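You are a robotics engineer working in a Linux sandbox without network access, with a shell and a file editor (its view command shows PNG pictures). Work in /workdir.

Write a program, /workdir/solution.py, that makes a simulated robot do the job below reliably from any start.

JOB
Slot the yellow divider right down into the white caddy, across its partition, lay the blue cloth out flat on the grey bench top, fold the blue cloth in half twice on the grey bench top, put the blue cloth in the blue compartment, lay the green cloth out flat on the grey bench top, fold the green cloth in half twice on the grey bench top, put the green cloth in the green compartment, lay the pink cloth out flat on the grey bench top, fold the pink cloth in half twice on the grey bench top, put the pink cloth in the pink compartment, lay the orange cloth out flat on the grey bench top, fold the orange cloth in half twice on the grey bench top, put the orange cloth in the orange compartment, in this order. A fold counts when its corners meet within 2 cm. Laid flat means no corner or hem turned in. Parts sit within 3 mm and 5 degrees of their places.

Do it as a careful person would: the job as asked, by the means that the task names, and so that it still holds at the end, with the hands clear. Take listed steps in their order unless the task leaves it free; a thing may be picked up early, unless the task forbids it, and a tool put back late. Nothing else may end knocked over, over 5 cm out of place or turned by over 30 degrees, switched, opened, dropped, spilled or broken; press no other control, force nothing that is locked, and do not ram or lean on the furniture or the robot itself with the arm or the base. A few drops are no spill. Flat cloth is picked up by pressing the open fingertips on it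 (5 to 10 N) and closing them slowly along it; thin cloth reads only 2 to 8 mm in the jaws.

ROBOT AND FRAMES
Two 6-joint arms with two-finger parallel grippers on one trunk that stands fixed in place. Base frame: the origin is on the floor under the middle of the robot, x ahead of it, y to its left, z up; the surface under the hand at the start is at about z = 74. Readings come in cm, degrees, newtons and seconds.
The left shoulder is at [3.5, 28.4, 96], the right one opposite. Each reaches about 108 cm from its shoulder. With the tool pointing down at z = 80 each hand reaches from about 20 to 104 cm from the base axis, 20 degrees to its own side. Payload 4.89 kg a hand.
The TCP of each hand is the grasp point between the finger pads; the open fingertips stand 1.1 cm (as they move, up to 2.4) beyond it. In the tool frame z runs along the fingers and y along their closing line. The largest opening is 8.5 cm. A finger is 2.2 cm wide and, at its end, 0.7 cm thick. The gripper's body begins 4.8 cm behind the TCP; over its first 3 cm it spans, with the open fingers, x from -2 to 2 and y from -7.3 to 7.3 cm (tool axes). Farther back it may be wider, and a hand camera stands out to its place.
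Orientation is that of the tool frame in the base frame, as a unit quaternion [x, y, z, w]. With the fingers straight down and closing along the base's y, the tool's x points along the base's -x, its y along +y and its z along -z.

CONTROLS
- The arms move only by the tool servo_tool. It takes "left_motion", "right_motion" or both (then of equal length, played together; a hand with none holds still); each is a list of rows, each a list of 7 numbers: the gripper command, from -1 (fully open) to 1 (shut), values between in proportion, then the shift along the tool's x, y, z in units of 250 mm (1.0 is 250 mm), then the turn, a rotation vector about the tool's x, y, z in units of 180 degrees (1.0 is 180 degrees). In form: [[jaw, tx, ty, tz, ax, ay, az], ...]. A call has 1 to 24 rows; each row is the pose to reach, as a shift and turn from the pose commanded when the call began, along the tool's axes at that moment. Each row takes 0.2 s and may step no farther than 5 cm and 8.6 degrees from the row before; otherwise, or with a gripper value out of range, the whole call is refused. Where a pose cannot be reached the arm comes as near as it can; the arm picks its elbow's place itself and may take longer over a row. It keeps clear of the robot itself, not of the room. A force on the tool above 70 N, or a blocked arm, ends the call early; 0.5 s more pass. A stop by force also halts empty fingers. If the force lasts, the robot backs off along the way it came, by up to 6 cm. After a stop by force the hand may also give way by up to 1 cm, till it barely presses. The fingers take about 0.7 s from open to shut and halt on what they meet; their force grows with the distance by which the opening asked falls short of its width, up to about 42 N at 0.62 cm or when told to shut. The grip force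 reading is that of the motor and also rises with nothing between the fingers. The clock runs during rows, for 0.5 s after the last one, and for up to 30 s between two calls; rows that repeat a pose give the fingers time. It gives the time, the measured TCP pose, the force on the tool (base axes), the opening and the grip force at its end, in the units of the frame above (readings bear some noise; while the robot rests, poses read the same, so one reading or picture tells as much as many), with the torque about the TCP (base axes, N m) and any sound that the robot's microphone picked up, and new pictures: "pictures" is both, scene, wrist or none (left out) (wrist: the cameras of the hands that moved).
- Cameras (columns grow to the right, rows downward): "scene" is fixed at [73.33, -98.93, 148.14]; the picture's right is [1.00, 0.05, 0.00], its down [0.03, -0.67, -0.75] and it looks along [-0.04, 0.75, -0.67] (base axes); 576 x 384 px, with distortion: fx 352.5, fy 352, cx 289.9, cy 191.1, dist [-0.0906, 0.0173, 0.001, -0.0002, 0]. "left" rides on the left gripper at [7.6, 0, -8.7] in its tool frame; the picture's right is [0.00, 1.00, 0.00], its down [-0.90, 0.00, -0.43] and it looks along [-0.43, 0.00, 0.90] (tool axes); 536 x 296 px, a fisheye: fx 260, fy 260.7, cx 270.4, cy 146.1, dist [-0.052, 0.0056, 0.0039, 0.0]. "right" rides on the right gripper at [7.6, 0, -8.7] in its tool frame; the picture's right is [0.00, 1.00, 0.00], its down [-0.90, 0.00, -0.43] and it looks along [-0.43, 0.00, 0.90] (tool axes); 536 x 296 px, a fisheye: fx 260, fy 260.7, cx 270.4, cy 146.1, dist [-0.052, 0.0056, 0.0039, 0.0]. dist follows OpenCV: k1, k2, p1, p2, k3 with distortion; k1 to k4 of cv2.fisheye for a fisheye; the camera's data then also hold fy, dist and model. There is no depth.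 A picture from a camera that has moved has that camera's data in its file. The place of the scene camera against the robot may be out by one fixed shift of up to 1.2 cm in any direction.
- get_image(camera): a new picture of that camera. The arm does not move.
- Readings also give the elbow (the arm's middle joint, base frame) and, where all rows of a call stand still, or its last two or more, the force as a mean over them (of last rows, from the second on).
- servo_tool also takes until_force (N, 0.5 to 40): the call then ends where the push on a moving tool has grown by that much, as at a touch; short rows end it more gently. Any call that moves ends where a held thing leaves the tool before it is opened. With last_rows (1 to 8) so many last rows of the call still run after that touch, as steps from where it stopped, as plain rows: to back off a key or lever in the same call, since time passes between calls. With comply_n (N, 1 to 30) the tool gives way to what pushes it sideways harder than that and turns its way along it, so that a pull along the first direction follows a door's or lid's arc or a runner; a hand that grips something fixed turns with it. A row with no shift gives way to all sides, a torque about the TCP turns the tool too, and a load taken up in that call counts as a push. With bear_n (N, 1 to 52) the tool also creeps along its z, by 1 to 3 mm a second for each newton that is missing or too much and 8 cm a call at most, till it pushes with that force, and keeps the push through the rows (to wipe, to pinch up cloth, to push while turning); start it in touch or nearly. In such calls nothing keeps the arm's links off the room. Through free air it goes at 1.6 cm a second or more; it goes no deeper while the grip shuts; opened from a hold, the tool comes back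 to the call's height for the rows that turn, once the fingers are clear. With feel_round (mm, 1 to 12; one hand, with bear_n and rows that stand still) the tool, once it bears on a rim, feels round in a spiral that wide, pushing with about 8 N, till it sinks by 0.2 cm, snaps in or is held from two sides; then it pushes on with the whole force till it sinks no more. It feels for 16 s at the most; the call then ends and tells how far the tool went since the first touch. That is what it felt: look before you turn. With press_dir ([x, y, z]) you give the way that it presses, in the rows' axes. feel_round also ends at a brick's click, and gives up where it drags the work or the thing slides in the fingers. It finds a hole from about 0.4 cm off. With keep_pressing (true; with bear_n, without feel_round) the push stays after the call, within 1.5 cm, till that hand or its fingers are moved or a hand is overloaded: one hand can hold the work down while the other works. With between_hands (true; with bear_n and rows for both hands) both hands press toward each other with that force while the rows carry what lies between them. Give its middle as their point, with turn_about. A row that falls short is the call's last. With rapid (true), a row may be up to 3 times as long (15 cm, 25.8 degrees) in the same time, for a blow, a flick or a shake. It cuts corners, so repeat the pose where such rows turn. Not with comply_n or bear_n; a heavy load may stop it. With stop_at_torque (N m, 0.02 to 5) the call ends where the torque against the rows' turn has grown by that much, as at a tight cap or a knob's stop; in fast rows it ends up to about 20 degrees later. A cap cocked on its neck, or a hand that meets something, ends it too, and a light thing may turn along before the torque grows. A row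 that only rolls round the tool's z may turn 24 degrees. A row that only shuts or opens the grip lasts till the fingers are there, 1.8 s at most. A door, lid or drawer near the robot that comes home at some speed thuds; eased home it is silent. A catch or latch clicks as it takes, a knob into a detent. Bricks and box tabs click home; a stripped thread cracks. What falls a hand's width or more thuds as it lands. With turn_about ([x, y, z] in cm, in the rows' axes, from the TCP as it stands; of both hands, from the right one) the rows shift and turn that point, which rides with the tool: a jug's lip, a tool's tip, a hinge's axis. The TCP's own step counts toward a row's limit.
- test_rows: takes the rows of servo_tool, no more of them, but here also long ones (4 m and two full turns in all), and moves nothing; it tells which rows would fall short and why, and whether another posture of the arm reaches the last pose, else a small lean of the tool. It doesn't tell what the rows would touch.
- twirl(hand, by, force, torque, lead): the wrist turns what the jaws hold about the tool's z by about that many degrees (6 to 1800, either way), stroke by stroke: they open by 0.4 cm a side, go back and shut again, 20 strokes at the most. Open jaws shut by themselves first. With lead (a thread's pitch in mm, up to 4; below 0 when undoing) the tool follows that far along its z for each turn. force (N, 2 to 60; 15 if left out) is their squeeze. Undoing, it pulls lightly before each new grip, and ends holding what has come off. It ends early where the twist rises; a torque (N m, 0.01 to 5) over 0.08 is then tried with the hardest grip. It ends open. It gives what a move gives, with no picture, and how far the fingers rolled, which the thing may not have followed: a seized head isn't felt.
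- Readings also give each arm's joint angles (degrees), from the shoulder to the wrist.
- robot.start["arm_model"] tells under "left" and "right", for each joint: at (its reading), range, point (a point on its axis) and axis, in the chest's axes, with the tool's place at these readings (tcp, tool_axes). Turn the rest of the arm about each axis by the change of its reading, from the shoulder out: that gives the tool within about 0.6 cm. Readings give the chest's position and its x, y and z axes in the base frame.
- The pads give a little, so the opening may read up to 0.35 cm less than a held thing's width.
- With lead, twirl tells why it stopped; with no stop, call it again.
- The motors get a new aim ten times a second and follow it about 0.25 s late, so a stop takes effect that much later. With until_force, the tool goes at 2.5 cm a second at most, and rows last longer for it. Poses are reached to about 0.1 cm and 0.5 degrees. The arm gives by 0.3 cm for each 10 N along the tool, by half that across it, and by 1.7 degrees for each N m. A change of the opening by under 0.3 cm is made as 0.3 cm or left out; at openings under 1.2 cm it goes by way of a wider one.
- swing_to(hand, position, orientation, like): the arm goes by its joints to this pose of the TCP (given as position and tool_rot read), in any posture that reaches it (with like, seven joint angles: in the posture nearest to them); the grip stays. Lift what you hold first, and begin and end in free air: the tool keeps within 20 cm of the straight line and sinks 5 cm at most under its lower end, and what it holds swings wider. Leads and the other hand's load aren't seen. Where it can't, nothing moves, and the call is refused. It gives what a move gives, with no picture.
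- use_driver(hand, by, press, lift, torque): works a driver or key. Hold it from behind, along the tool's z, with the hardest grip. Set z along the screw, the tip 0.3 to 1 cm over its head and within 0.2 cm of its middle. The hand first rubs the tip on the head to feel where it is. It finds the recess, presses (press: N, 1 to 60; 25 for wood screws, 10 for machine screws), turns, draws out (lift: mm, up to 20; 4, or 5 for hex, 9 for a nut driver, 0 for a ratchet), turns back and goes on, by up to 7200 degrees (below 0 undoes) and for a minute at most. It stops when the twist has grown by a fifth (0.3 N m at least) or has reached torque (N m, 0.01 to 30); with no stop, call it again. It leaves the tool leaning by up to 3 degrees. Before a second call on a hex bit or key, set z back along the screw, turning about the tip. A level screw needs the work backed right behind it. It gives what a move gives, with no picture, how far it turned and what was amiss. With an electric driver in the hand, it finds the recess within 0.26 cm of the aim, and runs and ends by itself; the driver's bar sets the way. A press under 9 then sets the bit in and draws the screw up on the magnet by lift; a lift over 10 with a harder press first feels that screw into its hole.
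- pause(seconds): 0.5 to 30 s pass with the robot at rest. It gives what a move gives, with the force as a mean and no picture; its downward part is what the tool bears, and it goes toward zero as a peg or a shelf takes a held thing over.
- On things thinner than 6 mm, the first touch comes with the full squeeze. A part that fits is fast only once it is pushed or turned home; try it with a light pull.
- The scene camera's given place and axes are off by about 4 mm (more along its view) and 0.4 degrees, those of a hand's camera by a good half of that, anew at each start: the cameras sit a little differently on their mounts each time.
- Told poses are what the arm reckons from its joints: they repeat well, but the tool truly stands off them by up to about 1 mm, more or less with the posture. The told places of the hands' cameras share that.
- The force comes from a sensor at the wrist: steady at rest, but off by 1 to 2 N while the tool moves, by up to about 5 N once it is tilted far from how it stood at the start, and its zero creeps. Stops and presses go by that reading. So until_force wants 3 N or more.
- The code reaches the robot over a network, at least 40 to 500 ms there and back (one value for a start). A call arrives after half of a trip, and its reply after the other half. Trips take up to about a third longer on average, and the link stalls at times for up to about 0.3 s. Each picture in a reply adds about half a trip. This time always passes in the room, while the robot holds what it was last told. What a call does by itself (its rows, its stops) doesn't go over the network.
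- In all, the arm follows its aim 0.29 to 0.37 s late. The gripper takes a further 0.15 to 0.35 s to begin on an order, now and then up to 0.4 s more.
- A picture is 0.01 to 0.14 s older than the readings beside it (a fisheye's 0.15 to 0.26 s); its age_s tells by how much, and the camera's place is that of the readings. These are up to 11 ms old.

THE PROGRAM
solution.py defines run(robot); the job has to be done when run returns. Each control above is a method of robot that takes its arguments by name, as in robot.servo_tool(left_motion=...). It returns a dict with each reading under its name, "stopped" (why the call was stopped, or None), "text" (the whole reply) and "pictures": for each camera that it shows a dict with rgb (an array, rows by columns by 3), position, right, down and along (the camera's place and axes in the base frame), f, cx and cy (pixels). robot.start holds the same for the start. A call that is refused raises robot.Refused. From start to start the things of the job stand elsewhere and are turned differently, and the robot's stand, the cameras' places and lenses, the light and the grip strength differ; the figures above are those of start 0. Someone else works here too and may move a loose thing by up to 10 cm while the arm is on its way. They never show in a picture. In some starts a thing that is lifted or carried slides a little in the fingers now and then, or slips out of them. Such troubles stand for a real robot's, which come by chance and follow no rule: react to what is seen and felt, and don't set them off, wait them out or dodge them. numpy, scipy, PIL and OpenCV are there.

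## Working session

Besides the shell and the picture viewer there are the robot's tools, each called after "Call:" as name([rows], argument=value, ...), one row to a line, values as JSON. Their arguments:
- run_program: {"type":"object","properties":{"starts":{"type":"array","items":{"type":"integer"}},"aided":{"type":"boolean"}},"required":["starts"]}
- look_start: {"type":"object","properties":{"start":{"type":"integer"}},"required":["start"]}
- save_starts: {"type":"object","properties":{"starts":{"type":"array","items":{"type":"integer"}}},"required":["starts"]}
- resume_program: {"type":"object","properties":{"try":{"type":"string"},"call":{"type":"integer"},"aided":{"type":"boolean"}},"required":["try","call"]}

Start 0 reads:
clock: 0.0
left_position: [60.94, 18.46, 101.72]
left_tool_rot: [0.0, 1.0, 0.0, 0.0]
left_contact_force: [0.0, 0.0, 0.0]
left_ft_torque: [0.0, 0.0, 0.0]
left_gripper_width: 8.52
left_grip_force: 0.1
left_joint angles: [10.2, 14.6, 0.0, 92.0, 106.6, 90.0, 10.2]
left_elbow: [16.4, 39.41, 137.09]
right_position: [50.57, -32.32, 108.77]
right_tool_rot: [0.0, 1.0, 0.001, 0.0]
right_contact_force: [0.0, 0.0, 0.0]
right_ft_torque: [0.0, 0.0, 0.0]
right_gripper_width: 8.52
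right_grip_force: 0.1
right_joint angles: [-4.9, -7.1, 0.0, 104.7, 97.6, 90.0, -4.9]
right_elbow: [0.8, -40.89, 138.18]
chest position: [0.0, -0.01, 95.99]
chest axes: [[1.0, 0.0, 0.0], [0.0, 1.0, 0.0], [0.0, 0.0, 1.0]]
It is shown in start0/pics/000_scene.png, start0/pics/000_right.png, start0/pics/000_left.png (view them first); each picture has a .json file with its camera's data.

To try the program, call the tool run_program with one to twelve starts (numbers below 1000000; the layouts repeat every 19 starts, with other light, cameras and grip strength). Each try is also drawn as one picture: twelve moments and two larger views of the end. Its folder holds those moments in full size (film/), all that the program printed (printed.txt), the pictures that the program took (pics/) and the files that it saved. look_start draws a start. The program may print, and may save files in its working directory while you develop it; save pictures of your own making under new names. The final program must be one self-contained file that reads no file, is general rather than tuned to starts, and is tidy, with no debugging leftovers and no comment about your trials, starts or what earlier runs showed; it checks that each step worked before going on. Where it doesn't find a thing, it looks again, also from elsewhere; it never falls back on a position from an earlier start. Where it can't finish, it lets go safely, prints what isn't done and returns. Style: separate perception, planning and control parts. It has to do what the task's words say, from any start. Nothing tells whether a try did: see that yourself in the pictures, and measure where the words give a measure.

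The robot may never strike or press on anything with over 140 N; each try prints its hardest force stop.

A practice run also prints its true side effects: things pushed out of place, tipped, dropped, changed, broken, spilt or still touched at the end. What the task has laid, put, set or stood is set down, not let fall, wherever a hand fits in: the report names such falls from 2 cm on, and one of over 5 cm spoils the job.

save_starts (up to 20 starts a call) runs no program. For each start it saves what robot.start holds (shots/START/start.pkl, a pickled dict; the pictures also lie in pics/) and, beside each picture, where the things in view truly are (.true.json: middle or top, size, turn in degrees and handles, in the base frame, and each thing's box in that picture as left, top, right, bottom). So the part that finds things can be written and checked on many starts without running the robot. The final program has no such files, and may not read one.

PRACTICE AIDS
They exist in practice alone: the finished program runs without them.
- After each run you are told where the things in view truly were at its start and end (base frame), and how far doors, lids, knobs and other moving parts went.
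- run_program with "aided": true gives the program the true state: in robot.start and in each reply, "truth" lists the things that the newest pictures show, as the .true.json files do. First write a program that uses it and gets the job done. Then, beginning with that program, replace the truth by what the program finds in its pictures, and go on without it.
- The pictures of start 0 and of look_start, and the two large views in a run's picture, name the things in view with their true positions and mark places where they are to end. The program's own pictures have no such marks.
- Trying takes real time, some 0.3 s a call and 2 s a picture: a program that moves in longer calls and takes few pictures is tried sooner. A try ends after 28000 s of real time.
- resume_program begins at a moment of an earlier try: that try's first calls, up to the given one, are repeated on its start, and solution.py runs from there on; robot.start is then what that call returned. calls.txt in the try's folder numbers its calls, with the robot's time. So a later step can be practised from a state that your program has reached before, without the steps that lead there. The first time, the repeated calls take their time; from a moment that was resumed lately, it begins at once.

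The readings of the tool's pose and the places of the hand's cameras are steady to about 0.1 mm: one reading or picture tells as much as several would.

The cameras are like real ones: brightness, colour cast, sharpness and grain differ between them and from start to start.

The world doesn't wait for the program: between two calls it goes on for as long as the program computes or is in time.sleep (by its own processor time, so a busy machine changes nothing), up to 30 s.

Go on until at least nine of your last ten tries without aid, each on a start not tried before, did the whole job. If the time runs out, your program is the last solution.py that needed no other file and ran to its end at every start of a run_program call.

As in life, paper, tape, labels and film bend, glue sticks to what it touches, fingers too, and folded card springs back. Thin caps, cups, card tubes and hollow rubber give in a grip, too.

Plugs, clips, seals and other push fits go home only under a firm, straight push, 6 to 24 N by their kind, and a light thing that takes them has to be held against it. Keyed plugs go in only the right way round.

```bash
cd /workdir; ls -laR . | head -50; nproc; free -g; python3 -V; cat start0/pics/*.json
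```

```text
.:
total 16
drwxr-xr-x  4 agent agent 4096 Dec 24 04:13 .
drwxr-xr-x 22 root  root  4096 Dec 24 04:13 ..
drwxr-xr-x  2 agent agent 4096 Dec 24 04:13 pics
drwxr-xr-x  3 agent agent 4096 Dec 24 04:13 start0

./pics:
total 8
drwxr-xr-x 2 agent agent 4096 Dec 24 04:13 .
drwxr-xr-x 4 agent agent 4096 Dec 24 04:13 ..

./start0:
total 12
drwxr-xr-x 3 agent agent 4096 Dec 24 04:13 .
drwxr-xr-x 4 agent agent 4096 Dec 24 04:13 ..
drwxr-xr-x 2 agent agent 4096 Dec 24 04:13 pics

./start0/pics:
total 744
drwxr-xr-x 2 agent agent   4096 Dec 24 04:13 .
drwxr-xr-x 3 agent agent   4096 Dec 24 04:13 ..
-rw-r--r-- 1 agent agent    265 Jan  1  1970 000_left.json
-rw-r--r-- 1 agent agent 246464 Jan  1  1970 000_left.png
-rw-r--r-- 1 agent agent    265 Jan  1  1970 000_right.json
-rw-r--r-- 1 agent agent 225133 Jan  1  1970 000_right.png
-rw-r--r-- 1 agent agent    274 Jan  1  1970 000_scene.json
-rw-r--r-- 1 agent agent 265124 Jan  1  1970 000_scene.png
2
               total        used        free      shared  buff/cache   available
Mem:               3           0           3           0           0           3
Swap:              0           0           0
Python 3.13.15
{"position": [53.46, 18.41, 110.51], "right": [-0.0024, 1.0, 0.0007], "down": [0.9021, 0.0019, 0.4315], "along": [0.4315, 0.0016, -0.9021], "f": 260.0, "cx": 270.4, "cy": 146.1, "fy": 260.7, "dist": [-0.052, 0.0056, 0.0039, 0.0], "model": "fisheye", "age_s": 0.249}{"position": [43.08, -32.38, 117.47], "right": [-0.0024, 1.0, 0.0014], "down": [0.9025, 0.0016, 0.4307], "along": [0.4307, 0.0023, -0.9025], "f": 260.0, "cx": 270.4, "cy": 146.1, "fy": 260.7, "dist": [-0.052, 0.0056, 0.0039, 0.0], "model": "fisheye", "age_s": 0.22}{"position": [73.33, -98.93, 148.14], "right": [0.9989, 0.0473, 0.0], "down": [0.0315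, -0.6653, -0.7459], "along": [-0.0353, 0.7451, -0.6661], "f": 352.5, "cx": 289.9, "cy": 191.1, "fy": 352.0, "dist": [-0.0906, 0.0173, 0.001, -0.0002, 0], "model": "radial", "age_s": 0.119}
```

View /workdir/start0/pics/000_scene.png

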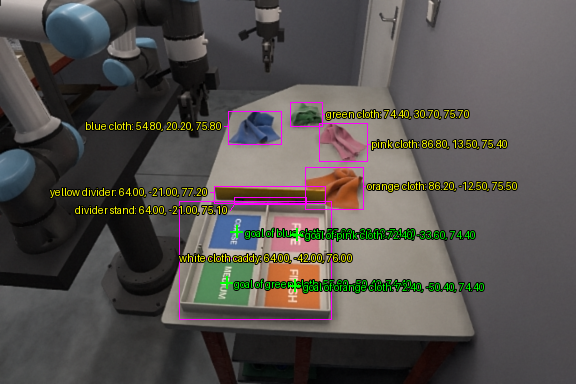

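View /workdir/start0/pics/000_right.png

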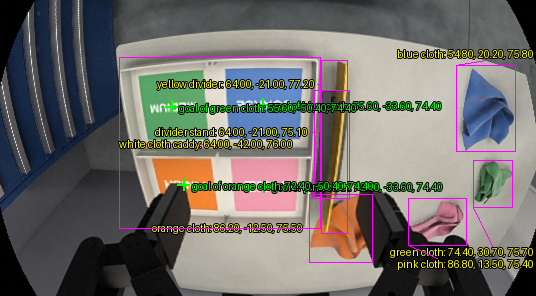

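View /workdir/start0/pics/000_left.png

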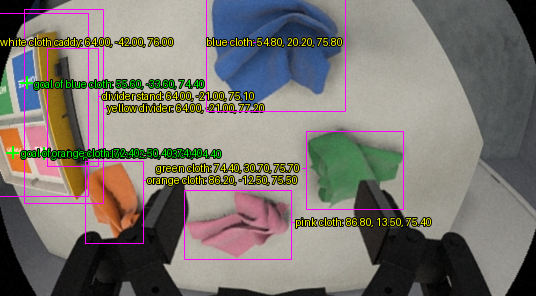

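Call:
save_starts(starts=[0,1,2,3,4,5,6,7,8,9,10,11,12,13,14,15,16,17,18])

```text
shots/0: start.pkl, pics/000_scene.true.json, pics/000_right.true.json, pics/000_left.true.json
shots/1: start.pkl, pics/000_scene.true.json, pics/000_right.true.json, pics/000_left.true.json
shots/2: start.pkl, pics/000_scene.true.json, pics/000_right.true.json, pics/000_left.true.json
shots/3: start.pkl, pics/000_scene.true.json, pics/000_right.true.json, pics/000_left.true.json
shots/4: start.pkl, pics/000_scene.true.json, pics/000_right.true.json, pics/000_left.true.json
shots/5: start.pkl, pics/000_scene.true.json, pics/000_right.true.json, pics/000_left.true.json
shots/6: start.pkl, pics/000_scene.true.json, pics/000_right.true.json, pics/000_left.true.json
shots/7: start.pkl, pics/000_scene.true.json, pics/000_right.true.json, pics/000_left.true.json
shots/8: start.pkl, pics/000_scene.true.json, pics/000_right.true.json, pics/000_left.true.json
shots/9: start.pkl, pics/000_scene.true.json, pics/000_right.true.json, pics/000_left.true.json
shots/10: start.pkl, pics/000_scene.true.json, pics/000_right.true.json, pics/000_left.true.json
shots/11: start.pkl, pics/000_scene.true.json, pics/000_right.true.json, pics/000_left.true.json
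shots/12: start.pkl, pics/000_scene.true.json, pics/000_right.true.json, pics/000_left.true.json
shots/13: start.pkl, pics/000_scene.true.json, pics/000_right.true.json, pics/000_left.true.json
shots/14: start.pkl, pics/000_scene.true.json, pics/000_right.true.json, pics/000_left.true.json
shots/15: start.pkl, pics/000_scene.true.json, pics/000_right.true.json, pics/000_left.true.json
shots/16: start.pkl, pics/000_scene.true.json, pics/000_right.true.json, pics/000_left.true.json
shots/17: start.pkl, pics/000_scene.true.json, pics/000_right.true.json, pics/000_left.true.json
shots/18: start.pkl, pics/000_scene.true.json, pics/000_right.true.json, pics/000_left.true.json
```

```bash
cd /workdir; ls shots/0 shots/0/pics; python3 -m json.tool shots/0/pics/000_scene.true.json | tr -d ' \n'; echo; python3 -c "
import pickle
d=pickle.load(open('shots/0/start.pkl','rb'))
for k,v in d.items():
    if k=='pictures':
        for c,p in v.items(): print(c,{a:(b.shape if hasattr(b,'shape') and a=='rgb' else b) for a,b in p.items()})
    else: print(k,repr(v))
"; pip list 2>/dev/null; which gcc g++ clang
```

```text
shots/0:
pics
start.pkl

shots/0/pics:
000_left.json
000_left.png
000_left.true.json
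000_right.json
000_right.png
000_right.true.json
000_scene.json
000_scene.png
000_scene.true.json
{"time_s":0.0,"things":[{"name":"yellowdivider","centre":[64.0,-21.0,77.2],"size":[0.4,33.0,5.2],"yaw":-90.0,"tilt":0,"foot_top_z":[74.6,79.8],"box":[214,186,325,203]},{"name":"bluecloth","centre":[54.8,20.2,75.8],"corners":[[45.1,11.2,74.3],[59.9,11.3,74.7],[61.3,25.5,76.9],[52.1,27.1,75.4]],"top_z":79.7,"own_corners":[[59.8,21.9,74.1],[52.1,24.3,74.1],[45.1,11.2,74.3],[65.0,14.9,74.1]],"lies_open":0.36,"box":[228,111,281,144]},{"name":"greybenchtop","top":[70.0,-12.7,74.0],"size":[97.0,54.0],"yaw":-90.0},{"name":"bluecompartment","top":[55.6,-33.6,74.4],"size":[16.0,16.0],"yaw":-90.0},{"name":"greencloth","centre":[74.4,30.7,75.7],"corners":[[71.7,40.9,75.3],[69.3,24.2,75.5],[80.9,27.1,74.1],[77.4,41.4,74.1]],"top_z":79.4,"own_corners":[[78.0,31.1,74.1],[74.8,24.8,74.1],[80.7,28.3,77.3],[77.4,41.4,74.1]],"lies_open":0.24,"box":[290,102,322,126]},{"name":"greencompartment","top":[55.6,-50.4,74.4],"size":[16.0,16.0],"yaw":-90.0},{"name":"pinkcloth","centre":[86.8,13.5,75.4],"corners":[[79.5,12.3,74.3],[87.6,1.7,74.5],[97.4,11.3,74.5],[82.6,21.9,74.1]],"top_z":79.4,"own_corners":[[82.6,21.9,74.1],[83.2,12.2,74.1],[92.4,2.2,74.1],[97.4,11.3,74.5]],"lies_open":0.29,"box":[319,123,367,161]},{"name":"pinkcompartment","top":[72.4,-33.6,74.4],"size":[16.0,16.0],"yaw":-90.0},{"name":"orangecloth","centre":[86.2,-12.5,75.5],"corners":[[76.8,-18.0,75.2],[91.0,-22.7,74.5],[92.8,-9.1,74.9],[74.4,-9.6,74.1]],"top_z":79.0,"own_corners":[[84.2,-3.5,74.1],[90.4,-11.4,74.1],[91.0,-22.7,74.5],[74.4,-9.6,74.1]],"lies_open":0.38,"box":[305,167,363,209]},{"name":"orangecompartment","top":[72.4,-50.4,74.4],"size":[16.0,16.0],"yaw":-90.0},{"name":"whiteclothcaddy","centre":[64.0,-42.0,76.0],"size":[34.0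,34.0,4.0],"yaw":-90.0,"tilt":0,"foot_top_z":[74.0,78.0],"box":[179,201,331,319]},{"name":"dividerstand","centre":[64.0,-21.0,75.1],"size":[5.0,22.0,2.2],"yaw":-90.0,"tilt":0,"foot_top_z":[74.0,76.2],"box":[234,197,306,204]}]}
stopped None
text 'clock: 0.0\nleft_position: [60.94, 18.46, 101.72]\nleft_tool_rot: [0.0, 1.0, 0.0, 0.0]\nleft_contact_force: [0.0, 0.0, 0.0]\nleft_ft_torque: [0.0, 0.0, 0.0]\nleft_gripper_width: 8.52\nleft_grip_force: 0.1\nleft_joint angles: [10.2, 14.6, 0.0, 92.0, 106.6, 90.0, 10.2]\nleft_elbow: [16.4, 39.41, 137.09]\nright_position: [50.57, -32.32, 108.77]\nright_tool_rot: [0.0, 1.0, 0.001, 0.0]\nright_contact_force: [0.0, 0.0, 0.0]\nright_ft_torque: [0.0, 0.0, 0.0]\nright_gripper_width: 8.52\nright_grip_force: 0.1\nright_joint angles: [-4.9, -7.1, 0.0, 104.7, 97.6, 90.0, -4.9]\nright_elbow: [0.8, -40.89, 138.18]\nchest position: [0.0, -0.01, 95.99]\nchest axes: [[1.0, 0.0, 0.0], [0.0, 1.0, 0.0], [0.0, 0.0, 1.0]]'
clock 0.0
left_position [60.94, 18.46, 101.72]
left_tool_rot [0.0, 1.0, 0.0, 0.0]
left_contact_force [0.0, 0.0, 0.0]
left_ft_torque [0.0, 0.0, 0.0]
left_gripper_width 8.52
left_grip_force 0.1
left_joint angles [10.2, 14.6, 0.0, 92.0, 106.6, 90.0, 10.2]
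left_elbow [16.4, 39.41, 137.09]
right_position [50.57, -32.32, 108.77]
right_tool_rot [0.0, 1.0, 0.001, 0.0]
right_contact_force [0.0, 0.0, 0.0]
right_ft_torque [0.0, 0.0, 0.0]
right_gripper_width 8.52
right_grip_force 0.1
right_joint angles [-4.9, -7.1, 0.0, 104.7, 97.6, 90.0, -4.9]
right_elbow [0.8, -40.89, 138.18]
chest position [0.0, -0.01, 95.99]
chest axes [[1.0, 0.0, 0.0], [0.0, 1.0, 0.0], [0.0, 0.0, 1.0]]
scene {'position': array([ 73.33, -98.93, 148.14]), 'right': array([0.9989, 0.0473, 0.    ]), 'down': array([ 0.0315, -0.6653, -0.7459]), 'along': array([-0.0353,  0.7451, -0.6661]), 'f': 352.5, 'cx': 289.9, 'cy': 191.1, 'fy': 352.0, 'dist': array([-0.0906,  0.0173,  0.001 , -0.0002,  0.    ]), 'model': 'radial', 'age_s': 0.119, 'rgb': (384, 576, 3)}
right {'position': array([ 43.08, -32.38, 117.47]), 'right': array([-0.0024,  1.    ,  0.0014]), 'down': array([0.9025, 0.0016, 0.4307]), 'along': array([ 0.4307,  0.0023, -0.9025]), 'f': 260.0, 'cx': 270.4, 'cy': 146.1, 'fy': 260.7, 'dist': array([-0.052 ,  0.0056,  0.0039,  0.    ]), 'model': 'fisheye', 'age_s': 0.22, 'rgb': (296, 536, 3)}
left {'position': array([ 53.46,  18.41, 110.51]), 'right': array([-2.4e-03,  1.0e+00,  7.0e-04]), 'down': array([0.9021, 0.0019, 0.4315]), 'along': array([ 0.4315,  0.0016, -0.9021]), 'f': 260.0, 'cx': 270.4, 'cy': 146.1, 'fy': 260.7, 'dist': array([-0.052 ,  0.0056,  0.0039,  0.    ]), 'model': 'fisheye', 'age_s': 0.249, 'rgb': (296, 536, 3)}
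arm_model {'left': {'at': [10.23, 14.58, 0.0, 92.03, 106.61, 90.01, 10.23], 'range': [[-170.0, 170.0], [-95.0, 112.0], [0.0, 0.0], [2.0, 164.0], [-66.0, 273.0], [-170.0, 170.0], [-175.0, 175.0]], 'point': [[6.0, 42.0, 0.0], [3.55, 28.42, 0.0], [3.55, 28.42, 0.0], [16.41, 39.41, 41.13], [53.37, 32.74, 29.92], [51.12, 20.24, 29.92], [60.96, 18.47, 19.92]], 'axis': [[0.0, 0.0, -1.0], [0.1776, 0.9841, 0.0], [0.0, 0.0, 0.0], [0.1776, 0.9841, 0.0], [-0.1776, -0.9841, 0.0], [0.9841, -0.1776, -0.0001], [0.0001, -0.0003, 1.0]], 'slides': [False, False, False, False, False, False, False], 'tcp': [60.96, 18.47, 5.72], 'tool_axes': [[-1.0, 0.0, 0.0001], [0.0, 1.0, 0.0003], [-0.0001, 0.0003, -1.0]]}, 'right': {'at': [-4.86, -7.1, 0.0, 104.7, 97.55, 89.95, -4.87], 'range': [[-170.0, 170.0], [-95.0, 112.0], [0.0, 0.0], [2.0, 164.0], [-66.0, 273.0], [-170.0, 170.0], [-175.0, 175.0]], 'point': [[6.0, -42.0, 0.0], [7.17, -28.25, 0.0], [7.17, -28.25, 0.0], [0.83, -40.86, 42.17], [39.54, -44.15, 36.98], [40.62, -31.49, 36.98], [50.57, -32.33, 26.98]], 'axis': [[0.0, 0.0, 1.0], [0.0846, 0.9964, 0.0], [0.0, 0.0, 0.0], [0.0846, 0.9964, 0.0], [-0.0846, -0.9964, 0.0], [-0.9964, 0.0846, 0.0009], [-0.0009, 0.0009, -1.0]], 'slides': [False, False, False, False, False, False, False], 'tcp': [50.56, -32.32, 12.77], 'tool_axes': [[-1.0, -0.0003, 0.0009], [-0.0003, 1.0, 0.0009], [-0.0009, 0.0009, -1.0]]}}which: no gcc in (/usr/local/sbin:/usr/local/bin:/usr/sbin:/usr/bin:/sbin:/bin)
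which: no g++ in (/usr/local/sbin:/usr/local/bin:/usr/sbin:/usr/bin:/sbin:/bin)
which: no clang in (/usr/local/sbin:/usr/local/bin:/usr/sbin:/usr/bin:/sbin:/bin)
```

```bash
cd /workdir; mkdir -p v; python3 -c "
import pickle,cv2,numpy as np
ims=[]
for s in range(19):
    d=pickle.load(open(f'shots/{s}/start.pkl','rb'))
    im=d['pictures']['scene']['rgb'][:,:,::-1].copy()
    cv2.putText(im,str(s),(5,25),0,1,(0,255,255),2)
    ims.append(im)
    print(s,im.shape,d['pictures']['scene']['position'],d['pictures']['scene']['f'],d['pictures']['left']['rgb'].shape,d['pictures']['left']['f'],d['left_position'],d['right_position'],d['chest position'])
ims.append(ims[0]*0)
cv2.imwrite('v/a.png',np.vstack([np.hstack(ims[i:i+3]) for i in (0,3,6)]))
cv2.imwrite('v/b.png',np.vstack([np.hstack(ims[i:i+3]) for i in (9,12,15)]))
"
```

```text
0 (384, 576, 3) [ 73.33 -98.93 148.14] 352.5 (296, 536, 3) 260.0 [60.94, 18.46, 101.72] [50.57, -32.32, 108.77] [0.0, -0.01, 95.99]
1 (384, 576, 3) [ 94.02  95.8  185.09] 459.7 (296, 536, 3) 260.0 [59.24, 25.84, 104.73] [59.09, -31.05, 100.93] [-0.0, -0.01, 96.0]
2 (384, 576, 3) [ 38.12  78.73 143.69] 435.7 (296, 536, 3) 260.0 [64.31, 23.38, 108.28] [67.78, -32.43, 104.07] [-0.0, 0.01, 96.0]
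3 (384, 576, 3) [ 87.14  39.08 178.14] 369.7 (296, 536, 3) 260.0 [54.21, 14.22, 104.68] [60.27, -36.38, 102.79] [0.01, 0.0, 95.98]
4 (384, 576, 3) [ 86.49  68.29 155.85] 373.0 (296, 536, 3) 260.0 [54.8, 11.67, 101.08] [58.56, -25.26, 98.65] [0.0, -0.01, 95.99]
5 (384, 576, 3) [ 86.95 -70.13 174.7 ] 306.0 (296, 536, 3) 260.0 [67.3, 28.35, 98.23] [56.67, -30.66, 104.77] [-0.0, -0.02, 95.99]
6 (384, 576, 3) [100.19 -76.9  155.55] 322.2 (296, 536, 3) 260.0 [53.87, 32.48, 98.72] [50.99, -23.25, 108.67] [0.0, 0.0, 96.0]
7 (384, 576, 3) [103.72  58.34 165.27] 365.3 (296, 536, 3) 260.0 [69.08, 21.85, 100.87] [59.18, -24.82, 98.23] [-0.0, 0.0, 96.0]
8 (384, 576, 3) [ 96.97 -66.28 171.83] 310.2 (296, 536, 3) 260.0 [70.52, 25.99, 102.15] [66.35, -24.98, 99.91] [-0.01, -0.01, 95.99]
9 (384, 576, 3) [  8.86 -47.27 174.17] 409.5 (296, 536, 3) 260.0 [69.14, 21.15, 100.34] [61.93, -24.16, 105.39] [0.01, -0.01, 96.02]
10 (384, 576, 3) [100.42  44.84 175.18] 361.5 (296, 536, 3) 260.0 [61.25, 23.85, 107.03] [64.72, -42.15, 107.95] [0.02, -0.0, 96.01]
11 (384, 576, 3) [ -5.95 -73.63 143.64] 445.4 (296, 536, 3) 260.0 [53.31, 17.4, 107.14] [54.64, -34.41, 108.94] [0.01, 0.0, 96.01]
12 (384, 576, 3) [ 85.44 -71.79 172.35] 308.5 (296, 536, 3) 260.0 [63.98, 23.95, 102.8] [56.53, -31.9, 106.29] [-0.01, -0.01, 96.02]
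13 (384, 576, 3) [ 93.81 -74.98 167.1 ] 308.8 (296, 536, 3) 260.0 [52.37, 19.94, 103.38] [57.61, -32.23, 105.24] [-0.01, 0.0, 95.98]
14 (384, 576, 3) [100.22  52.31 175.14] 353.6 (296, 536, 3) 260.0 [52.33, 20.08, 104.37] [56.82, -29.32, 106.74] [-0.01, -0.0, 95.99]
15 (384, 576, 3) [ 84.65 -94.44 150.83] 332.0 (296, 536, 3) 260.0 [67.05, 24.56, 104.92] [60.04, -36.33, 101.92] [0.01, -0.0, 95.99]
16 (384, 576, 3) [ 10.04 -80.47 146.72] 459.2 (296, 536, 3) 260.0 [62.49, 29.52, 104.18] [64.22, -28.12, 100.77] [0.0, 0.0, 96.0]
17 (384, 576, 3) [ 85.87  89.29 181.89] 471.3 (296, 536, 3) 260.0 [53.88, 15.24, 100.97] [49.74, -34.72, 108.05] [-0.01, 0.0, 96.0]
18 (384, 576, 3) [ 87.11 -83.73 175.24] 308.3 (296, 536, 3) 260.0 [66.24, 18.94, 104.06] [60.63, -46.75, 98.06] [0.0, 0.0, 96.01]
```

View /workdir/v/a.png

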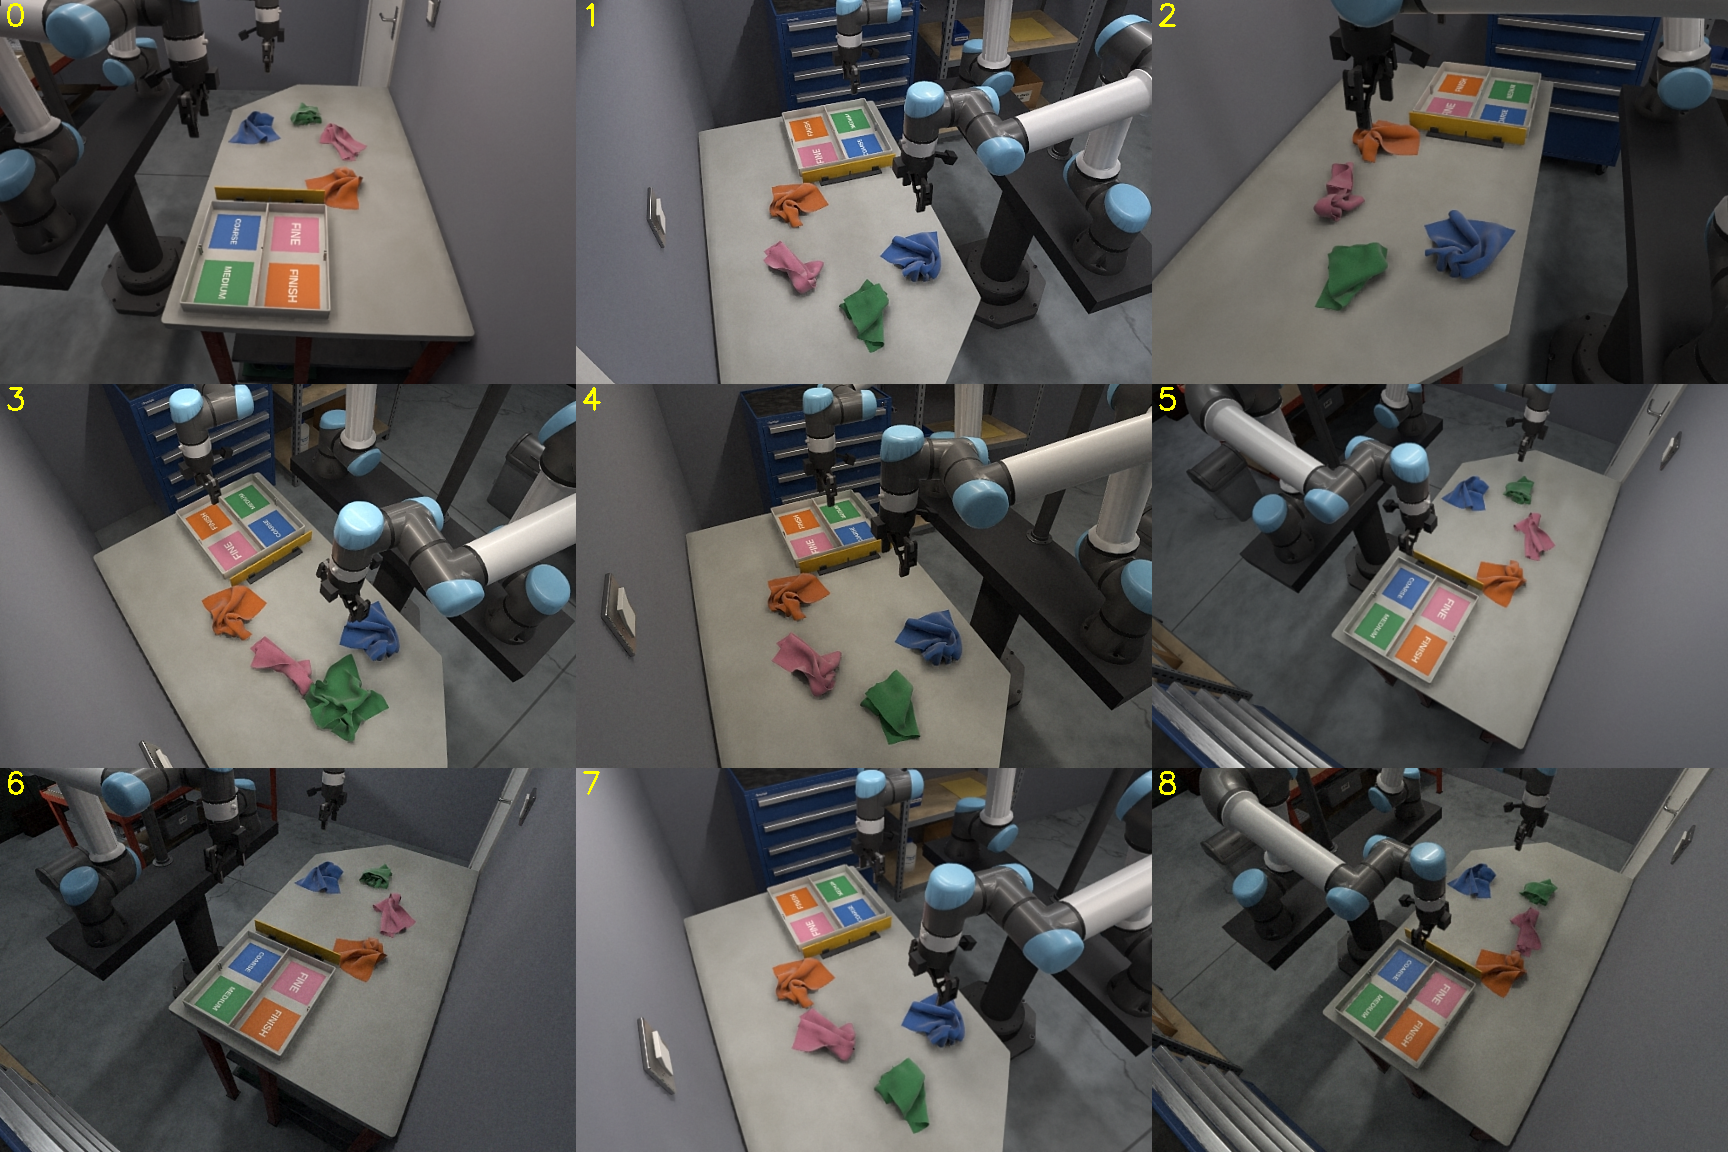

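View /workdir/v/b.png

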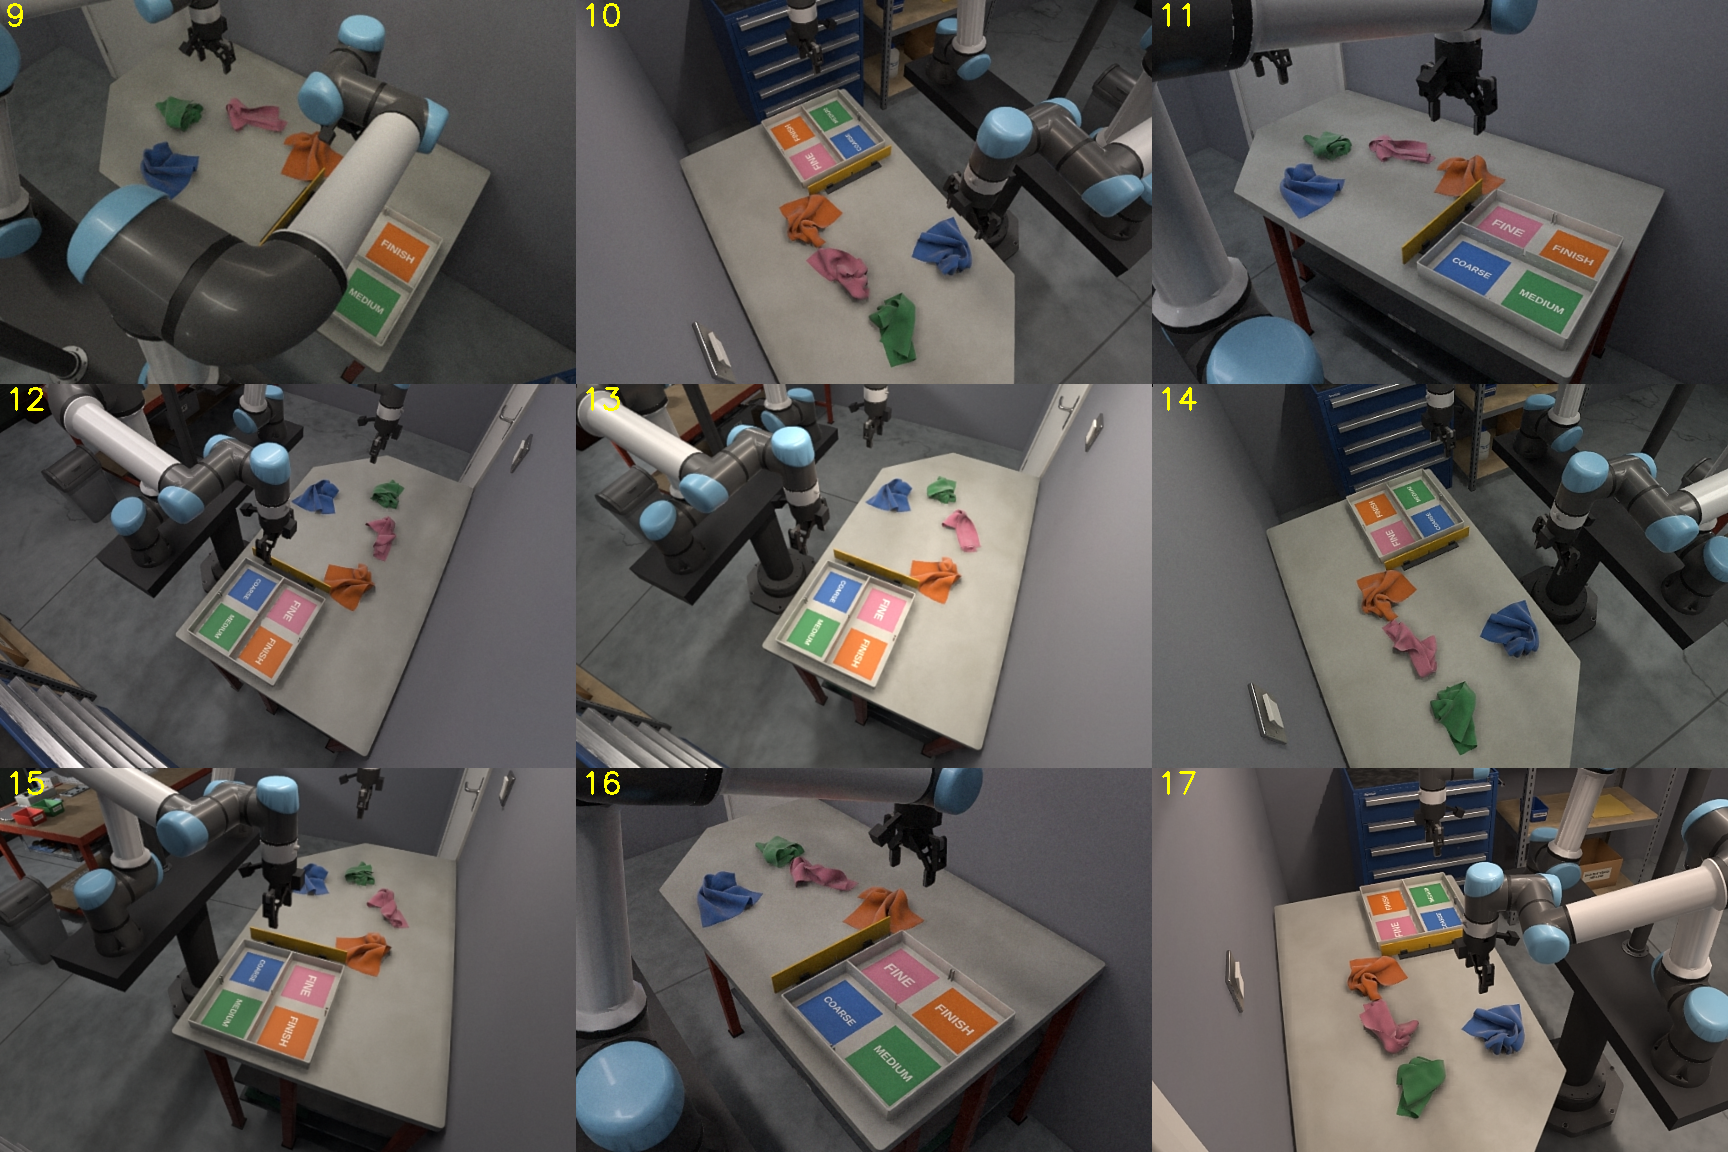

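```bash
cd /workdir; python3 -c "
import json
for s in range(19):
    T={}
    for c in ('scene','left','right'):
        for t in json.load(open(f'shots/{s}/pics/000_{c}.true.json'))['things']: T[t['name']]=t
    print('---',s)
    for n in sorted(T):
        t=T[n]
        if 'cloth' in n and 'caddy' not in n: print('  ',n,t['centre'],t['lies_open'],end=';')
    print()
    for n in sorted(T):
        t=T[n]
        if not('cloth' in n and 'caddy' not in n): print('  ',n,t.get('centre',t.get('top')),t['size'],t['yaw'],end=';')
    print()
"; python3 -c "
import cv2,scipy,numpy,PIL;print(cv2.__version__,scipy.__version__,numpy.__version__)
import pkgutil;print([m.name for m in pkgutil.iter_modules() if 'site' in str(m.module_finder)])"
```

```text
--- 0
   blue cloth [54.8, 20.2, 75.8] 0.36;   green cloth [74.4, 30.7, 75.7] 0.24;   orange cloth [86.2, -12.5, 75.5] 0.38;   pink cloth [86.8, 13.5, 75.4] 0.29;
   blue compartment [55.6, -33.6, 74.4] [16.0, 16.0] -90.0;   divider stand [64.0, -21.0, 75.1] [5.0, 22.0, 2.2] -90.0;   green compartment [55.6, -50.4, 74.4] [16.0, 16.0] -90.0;   grey bench top [70.0, -12.7, 74.0] [97.0, 54.0] -90.0;   orange compartment [72.4, -50.4, 74.4] [16.0, 16.0] -90.0;   pink compartment [72.4, -33.6, 74.4] [16.0, 16.0] -90.0;   white cloth caddy [64.0, -42.0, 76.0] [34.0, 34.0, 4.0] -90.0;   yellow divider [64.0, -21.0, 77.2] [0.4, 33.0, 5.2] -90.0;
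--- 1
   blue cloth [54.7, 25.2, 75.8] 0.36;   green cloth [74.1, 36.4, 75.7] 0.25;   orange cloth [86.2, -7.5, 75.5] 0.38;   pink cloth [90.0, 17.8, 75.4] 0.26;
   blue compartment [55.6, -28.6, 74.4] [16.0, 16.0] -90.0;   divider stand [64.0, -16.0, 75.1] [5.0, 22.0, 2.2] -90.0;   green compartment [55.6, -45.4, 74.4] [16.0, 16.0] -90.0;   grey bench top [70.0, -7.7, 74.0] [97.0, 54.0] -90.0;   orange compartment [72.4, -45.4, 74.4] [16.0, 16.0] -90.0;   pink compartment [72.4, -28.6, 74.4] [16.0, 16.0] -90.0;   white cloth caddy [64.0, -37.0, 76.0] [34.0, 34.0, 4.0] -90.0;   yellow divider [64.0, -16.0, 77.2] [0.4, 33.0, 5.2] -90.0;
--- 2
   blue cloth [49.7, 20.2, 75.8] 0.36;   green cloth [69.5, 30.8, 75.8] 0.22;   orange cloth [81.2, -12.5, 75.5] 0.38;   pink cloth [82.7, 11.2, 75.4] 0.22;
   blue compartment [50.6, -33.6, 74.4] [16.0, 16.0] -90.0;   divider stand [59.0, -21.0, 75.1] [5.0, 22.0, 2.2] -90.0;   green compartment [50.6, -50.4, 74.4] [16.0, 16.0] -90.0;   grey bench top [65.0, -12.7, 74.0] [97.0, 54.0] -90.0;   orange compartment [67.4, -50.4, 74.4] [16.0, 16.0] -90.0;   pink compartment [67.4, -33.6, 74.4] [16.0, 16.0] -90.0;   white cloth caddy [59.0, -42.0, 76.0] [34.0, 34.0, 4.0] -90.0;   yellow divider [59.0, -21.0, 77.2] [0.4, 33.0, 5.2] -90.0;
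--- 3
   blue cloth [39.7, 20.2, 75.8] 0.36;   green cloth [60.5, 28.4, 75.6] 0.46;   orange cloth [71.2, -12.5, 75.5] 0.38;   pink cloth [67.0, 11.4, 75.5] 0.24;
   blue compartment [40.6, -33.6, 74.4] [16.0, 16.0] -90.0;   divider stand [49.0, -21.0, 75.1] [5.0, 22.0, 2.2] -90.0;   green compartment [40.6, -50.4, 74.4] [16.0, 16.0] -90.0;   grey bench top [55.0, -12.7, 74.0] [97.0, 54.0] -90.0;   orange compartment [57.4, -50.4, 74.4] [16.0, 16.0] -90.0;   pink compartment [57.4, -33.6, 74.4] [16.0, 16.0] -90.0;   white cloth caddy [49.0, -42.0, 76.0] [34.0, 34.0, 4.0] -90.0;   yellow divider [49.0, -21.0, 77.2] [0.4, 33.0, 5.2] -90.0;
--- 4
   blue cloth [44.8, 20.2, 75.8] 0.36;   green cloth [64.0, 30.6, 75.8] 0.23;   orange cloth [76.2, -12.5, 75.5] 0.38;   pink cloth [78.2, 12.8, 75.4] 0.29;
   blue compartment [45.6, -33.6, 74.4] [16.0, 16.0] -90.0;   divider stand [54.0, -21.0, 75.1] [5.0, 22.0, 2.2] -90.0;   green compartment [45.6, -50.4, 74.4] [16.0, 16.0] -90.0;   grey bench top [60.0, -12.7, 74.0] [97.0, 54.0] -90.0;   orange compartment [62.4, -50.4, 74.4] [16.0, 16.0] -90.0;   pink compartment [62.4, -33.6, 74.4] [16.0, 16.0] -90.0;   white cloth caddy [54.0, -42.0, 76.0] [34.0, 34.0, 4.0] -90.0;   yellow divider [54.0, -21.0, 77.2] [0.4, 33.0, 5.2] -90.0;
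--- 5
   blue cloth [49.8, 20.2, 75.8] 0.36;   green cloth [68.7, 31.3, 75.6] 0.23;   orange cloth [81.2, -12.5, 75.5] 0.38;   pink cloth [82.3, 12.7, 75.6] 0.28;
   blue compartment [50.6, -33.6, 74.4] [16.0, 16.0] -90.0;   divider stand [59.0, -21.0, 75.1] [5.0, 22.0, 2.2] -90.0;   green compartment [50.6, -50.4, 74.4] [16.0, 16.0] -90.0;   grey bench top [65.0, -12.7, 74.0] [97.0, 54.0] -90.0;   orange compartment [67.4, -50.4, 74.4] [16.0, 16.0] -90.0;   pink compartment [67.4, -33.6, 74.4] [16.0, 16.0] -90.0;   white cloth caddy [59.0, -42.0, 76.0] [34.0, 34.0, 4.0] -90.0;   yellow divider [59.0, -21.0, 77.2] [0.4, 33.0, 5.2] -90.0;
--- 6
   blue cloth [54.8, 30.2, 75.8] 0.36;   green cloth [74.6, 41.8, 75.8] 0.23;   orange cloth [86.2, -2.5, 75.5] 0.38;   pink cloth [87.3, 23.2, 75.5] 0.3;
   blue compartment [55.6, -23.6, 74.4] [16.0, 16.0] -90.0;   divider stand [64.0, -11.0, 75.1] [5.0, 22.0, 2.2] -90.0;   green compartment [55.6, -40.4, 74.4] [16.0, 16.0] -90.0;   grey bench top [70.0, -2.7, 74.0] [97.0, 54.0] -90.0;   orange compartment [72.4, -40.4, 74.4] [16.0, 16.0] -90.0;   pink compartment [72.4, -23.6, 74.4] [16.0, 16.0] -90.0;   white cloth caddy [64.0, -32.0, 76.0] [34.0, 34.0, 4.0] -90.0;   yellow divider [64.0, -11.0, 77.2] [0.4, 33.0, 5.2] -90.0;
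--- 7
   blue cloth [59.8, 20.2, 75.8] 0.36;   green cloth [78.9, 31.6, 75.9] 0.23;   orange cloth [91.2, -12.5, 75.5] 0.38;   pink cloth [89.5, 9.6, 75.3] 0.29;
   blue compartment [60.6, -33.6, 74.4] [16.0, 16.0] -90.0;   divider stand [69.0, -21.0, 75.1] [5.0, 22.0, 2.2] -90.0;   green compartment [60.6, -50.4, 74.4] [16.0, 16.0] -90.0;   grey bench top [75.0, -12.7, 74.0] [97.0, 54.0] -90.0;   orange compartment [77.4, -50.4, 74.4] [16.0, 16.0] -90.0;   pink compartment [77.4, -33.6, 74.4] [16.0, 16.0] -90.0;   white cloth caddy [69.0, -42.0, 76.0] [34.0, 34.0, 4.0] -90.0;   yellow divider [69.0, -21.0, 77.2] [0.4, 33.0, 5.2] -90.0;
--- 8
   blue cloth [54.8, 25.2, 75.8] 0.36;   green cloth [80.2, 33.5, 75.7] 0.23;   orange cloth [86.2, -7.5, 75.5] 0.38;   pink cloth [84.8, 13.3, 75.5] 0.25;
   blue compartment [55.6, -28.6, 74.4] [16.0, 16.0] -90.0;   divider stand [64.0, -16.0, 75.1] [5.0, 22.0, 2.2] -90.0;   green compartment [55.6, -45.4, 74.4] [16.0, 16.0] -90.0;   grey bench top [70.0, -7.7, 74.0] [97.0, 54.0] -90.0;   orange compartment [72.4, -45.4, 74.4] [16.0, 16.0] -90.0;   pink compartment [72.4, -28.6, 74.4] [16.0, 16.0] -90.0;   white cloth caddy [64.0, -37.0, 76.0] [34.0, 34.0, 4.0] -90.0;   yellow divider [64.0, -16.0, 77.2] [0.4, 33.0, 5.2] -90.0;
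--- 9
   blue cloth [44.8, 25.2, 75.8] 0.36;   green cloth [63.8, 36.5, 75.6] 0.23;   orange cloth [76.2, -7.5, 75.5] 0.38;   pink cloth [76.7, 16.8, 75.6] 0.24;
   blue compartment [45.6, -28.6, 74.4] [16.0, 16.0] -90.0;   divider stand [54.0, -16.0, 75.1] [5.0, 22.0, 2.2] -90.0;   green compartment [45.6, -45.4, 74.4] [16.0, 16.0] -90.0;   grey bench top [60.0, -7.7, 74.0] [97.0, 54.0] -90.0;   orange compartment [62.4, -45.4, 74.4] [16.0, 16.0] -90.0;   pink compartment [62.4, -28.6, 74.4] [16.0, 16.0] -90.0;   white cloth caddy [54.0, -37.0, 76.0] [34.0, 34.0, 4.0] -90.0;   yellow divider [54.0, -16.0, 77.2] [0.4, 33.0, 5.2] -90.0;
--- 10
   blue cloth [54.8, 20.2, 75.8] 0.36;   green cloth [80.4, 28.5, 75.5] 0.26;   orange cloth [86.2, -12.5, 75.5] 0.38;   pink cloth [84.5, 9.3, 75.8] 0.26;
   blue compartment [55.6, -33.6, 74.4] [16.0, 16.0] -90.0;   divider stand [64.0, -21.0, 75.1] [5.0, 22.0, 2.2] -90.0;   green compartment [55.6, -50.4, 74.4] [16.0, 16.0] -90.0;   grey bench top [70.0, -12.7, 74.0] [97.0, 54.0] -90.0;   orange compartment [72.4, -50.4, 74.4] [16.0, 16.0] -90.0;   pink compartment [72.4, -33.6, 74.4] [16.0, 16.0] -90.0;   white cloth caddy [64.0, -42.0, 76.0] [34.0, 34.0, 4.0] -90.0;   yellow divider [64.0, -21.0, 77.2] [0.4, 33.0, 5.2] -90.0;
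--- 11
   blue cloth [54.7, 15.2, 75.8] 0.36;   green cloth [74.5, 26.7, 75.8] 0.23;   orange cloth [86.2, -17.5, 75.5] 0.38;   pink cloth [85.3, 7.6, 75.2] 0.25;
   blue compartment [55.6, -38.6, 74.4] [16.0, 16.0] -90.0;   divider stand [64.0, -26.0, 75.1] [5.0, 22.0, 2.2] -90.0;   green compartment [55.6, -55.4, 74.4] [16.0, 16.0] -90.0;   grey bench top [70.0, -17.7, 74.0] [97.0, 54.0] -90.0;   orange compartment [72.4, -55.4, 74.4] [16.0, 16.0] -90.0;   pink compartment [72.4, -38.6, 74.4] [16.0, 16.0] -90.0;   white cloth caddy [64.0, -47.0, 76.0] [34.0, 34.0, 4.0] -90.0;   yellow divider [64.0, -26.0, 77.2] [0.4, 33.0, 5.2] -90.0;
--- 12
   blue cloth [44.7, 20.2, 75.8] 0.36;   green cloth [69.9, 36.3, 75.6] 0.26;   orange cloth [76.2, -12.5, 75.5] 0.38;   pink cloth [77.1, 14.5, 75.3] 0.23;
   blue compartment [45.6, -33.6, 74.4] [16.0, 16.0] -90.0;   divider stand [54.0, -21.0, 75.1] [5.0, 22.0, 2.2] -90.0;   green compartment [45.6, -50.4, 74.4] [16.0, 16.0] -90.0;   grey bench top [60.0, -12.7, 74.0] [97.0, 54.0] -90.0;   orange compartment [62.4, -50.4, 74.4] [16.0, 16.0] -90.0;   pink compartment [62.4, -33.6, 74.4] [16.0, 16.0] -90.0;   white cloth caddy [54.0, -42.0, 76.0] [34.0, 34.0, 4.0] -90.0;   yellow divider [54.0, -21.0, 77.2] [0.4, 33.0, 5.2] -90.0;
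--- 13
   blue cloth [59.7, 25.2, 75.8] 0.36;   green cloth [78.7, 36.3, 75.7] 0.27;   orange cloth [91.2, -7.5, 75.5] 0.38;   pink cloth [92.3, 18.5, 75.3] 0.27;
   blue compartment [60.6, -28.6, 74.4] [16.0, 16.0] -90.0;   divider stand [69.0, -16.0, 75.1] [5.0, 22.0, 2.2] -90.0;   green compartment [60.6, -45.4, 74.4] [16.0, 16.0] -90.0;   grey bench top [75.0, -7.7, 74.0] [97.0, 54.0] -90.0;   orange compartment [77.4, -45.4, 74.4] [16.0, 16.0] -90.0;   pink compartment [77.4, -28.6, 74.4] [16.0, 16.0] -90.0;   white cloth caddy [69.0, -37.0, 76.0] [34.0, 34.0, 4.0] -90.0;   yellow divider [69.0, -16.0, 77.2] [0.4, 33.0, 5.2] -90.0;
--- 14
   blue cloth [59.8, 25.2, 75.8] 0.36;   green cloth [87.5, 35.8, 75.5] 0.25;   orange cloth [91.2, -7.5, 75.5] 0.38;   pink cloth [89.5, 14.2, 75.3] 0.24;
   blue compartment [60.6, -28.6, 74.4] [16.0, 16.0] -90.0;   divider stand [69.0, -16.0, 75.1] [5.0, 22.0, 2.2] -90.0;   green compartment [60.6, -45.4, 74.4] [16.0, 16.0] -90.0;   grey bench top [75.0, -7.7, 74.0] [97.0, 54.0] -90.0;   orange compartment [77.4, -45.4, 74.4] [16.0, 16.0] -90.0;   pink compartment [77.4, -28.6, 74.4] [16.0, 16.0] -90.0;   white cloth caddy [69.0, -37.0, 76.0] [34.0, 34.0, 4.0] -90.0;   yellow divider [69.0, -16.0, 77.2] [0.4, 33.0, 5.2] -90.0;
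--- 15
   blue cloth [49.7, 20.2, 75.8] 0.36;   green cloth [69.0, 31.5, 75.6] 0.24;   orange cloth [81.2, -12.5, 75.5] 0.38;   pink cloth [83.4, 14.0, 75.3] 0.26;
   blue compartment [50.6, -33.6, 74.4] [16.0, 16.0] -90.0;   divider stand [59.0, -21.0, 75.1] [5.0, 22.0, 2.2] -90.0;   green compartment [50.6, -50.4, 74.4] [16.0, 16.0] -90.0;   grey bench top [65.0, -12.7, 74.0] [97.0, 54.0] -90.0;   orange compartment [67.4, -50.4, 74.4] [16.0, 16.0] -90.0;   pink compartment [67.4, -33.6, 74.4] [16.0, 16.0] -90.0;   white cloth caddy [59.0, -42.0, 76.0] [34.0, 34.0, 4.0] -90.0;   yellow divider [59.0, -21.0, 77.2] [0.4, 33.0, 5.2] -90.0;
--- 16
   blue cloth [44.8, 25.2, 75.8] 0.36;   green cloth [69.7, 35.1, 75.7] 0.24;   orange cloth [76.2, -7.5, 75.5] 0.38;   pink cloth [70.9, 17.4, 75.5] 0.24;
   blue compartment [45.6, -28.6, 74.4] [16.0, 16.0] -90.0;   divider stand [54.0, -16.0, 75.1] [5.0, 22.0, 2.2] -90.0;   green compartment [45.6, -45.4, 74.4] [16.0, 16.0] -90.0;   grey bench top [60.0, -7.7, 74.0] [97.0, 54.0] -90.0;   orange compartment [62.4, -45.4, 74.4] [16.0, 16.0] -90.0;   pink compartment [62.4, -28.6, 74.4] [16.0, 16.0] -90.0;   white cloth caddy [54.0, -37.0, 76.0] [34.0, 34.0, 4.0] -90.0;   yellow divider [54.0, -16.0, 77.2] [0.4, 33.0, 5.2] -90.0;
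--- 17
   blue cloth [44.8, 15.2, 75.8] 0.36;   green cloth [70.9, 23.4, 75.6] 0.25;   orange cloth [76.2, -17.5, 75.5] 0.38;   pink cloth [74.9, 4.0, 75.2] 0.28;
   blue compartment [45.6, -38.6, 74.4] [16.0, 16.0] -90.0;   divider stand [54.0, -26.0, 75.1] [5.0, 22.0, 2.2] -90.0;   green compartment [45.6, -55.4, 74.4] [16.0, 16.0] -90.0;   grey bench top [60.0, -17.7, 74.0] [97.0, 54.0] -90.0;   orange compartment [62.4, -55.4, 74.4] [16.0, 16.0] -90.0;   pink compartment [62.4, -38.6, 74.4] [16.0, 16.0] -90.0;   white cloth caddy [54.0, -47.0, 76.0] [34.0, 34.0, 4.0] -90.0;   yellow divider [54.0, -26.0, 77.2] [0.4, 33.0, 5.2] -90.0;
--- 18
   blue cloth [59.8, 10.2, 75.8] 0.36;   green cloth [78.9, 21.3, 75.7] 0.26;   orange cloth [91.2, -22.5, 75.5] 0.38;   pink cloth [90.8, 3.2, 75.5] 0.35;
   blue compartment [60.6, -43.6, 74.4] [16.0, 16.0] -90.0;   divider stand [69.0, -31.0, 75.1] [5.0, 22.0, 2.2] -90.0;   green compartment [60.6, -60.4, 74.4] [16.0, 16.0] -90.0;   grey bench top [75.0, -22.7, 74.0] [97.0, 54.0] -90.0;   orange compartment [77.4, -60.4, 74.4] [16.0, 16.0] -90.0;   pink compartment [77.4, -43.6, 74.4] [16.0, 16.0] -90.0;   white cloth caddy [69.0, -52.0, 76.0] [34.0, 34.0, 4.0] -90.0;   yellow divider [69.0, -31.0, 77.2] [0.4, 33.0, 5.2] -90.0;
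4.12.0 1.16.1 2.3.5
['OpenGL', 'PIL', 'absl', 'etils', 'fsspec', 'glfw', 'importlib_resources', 'mujoco', 'numpy', 'scipy', 'typing_extensions', 'zipp']
```

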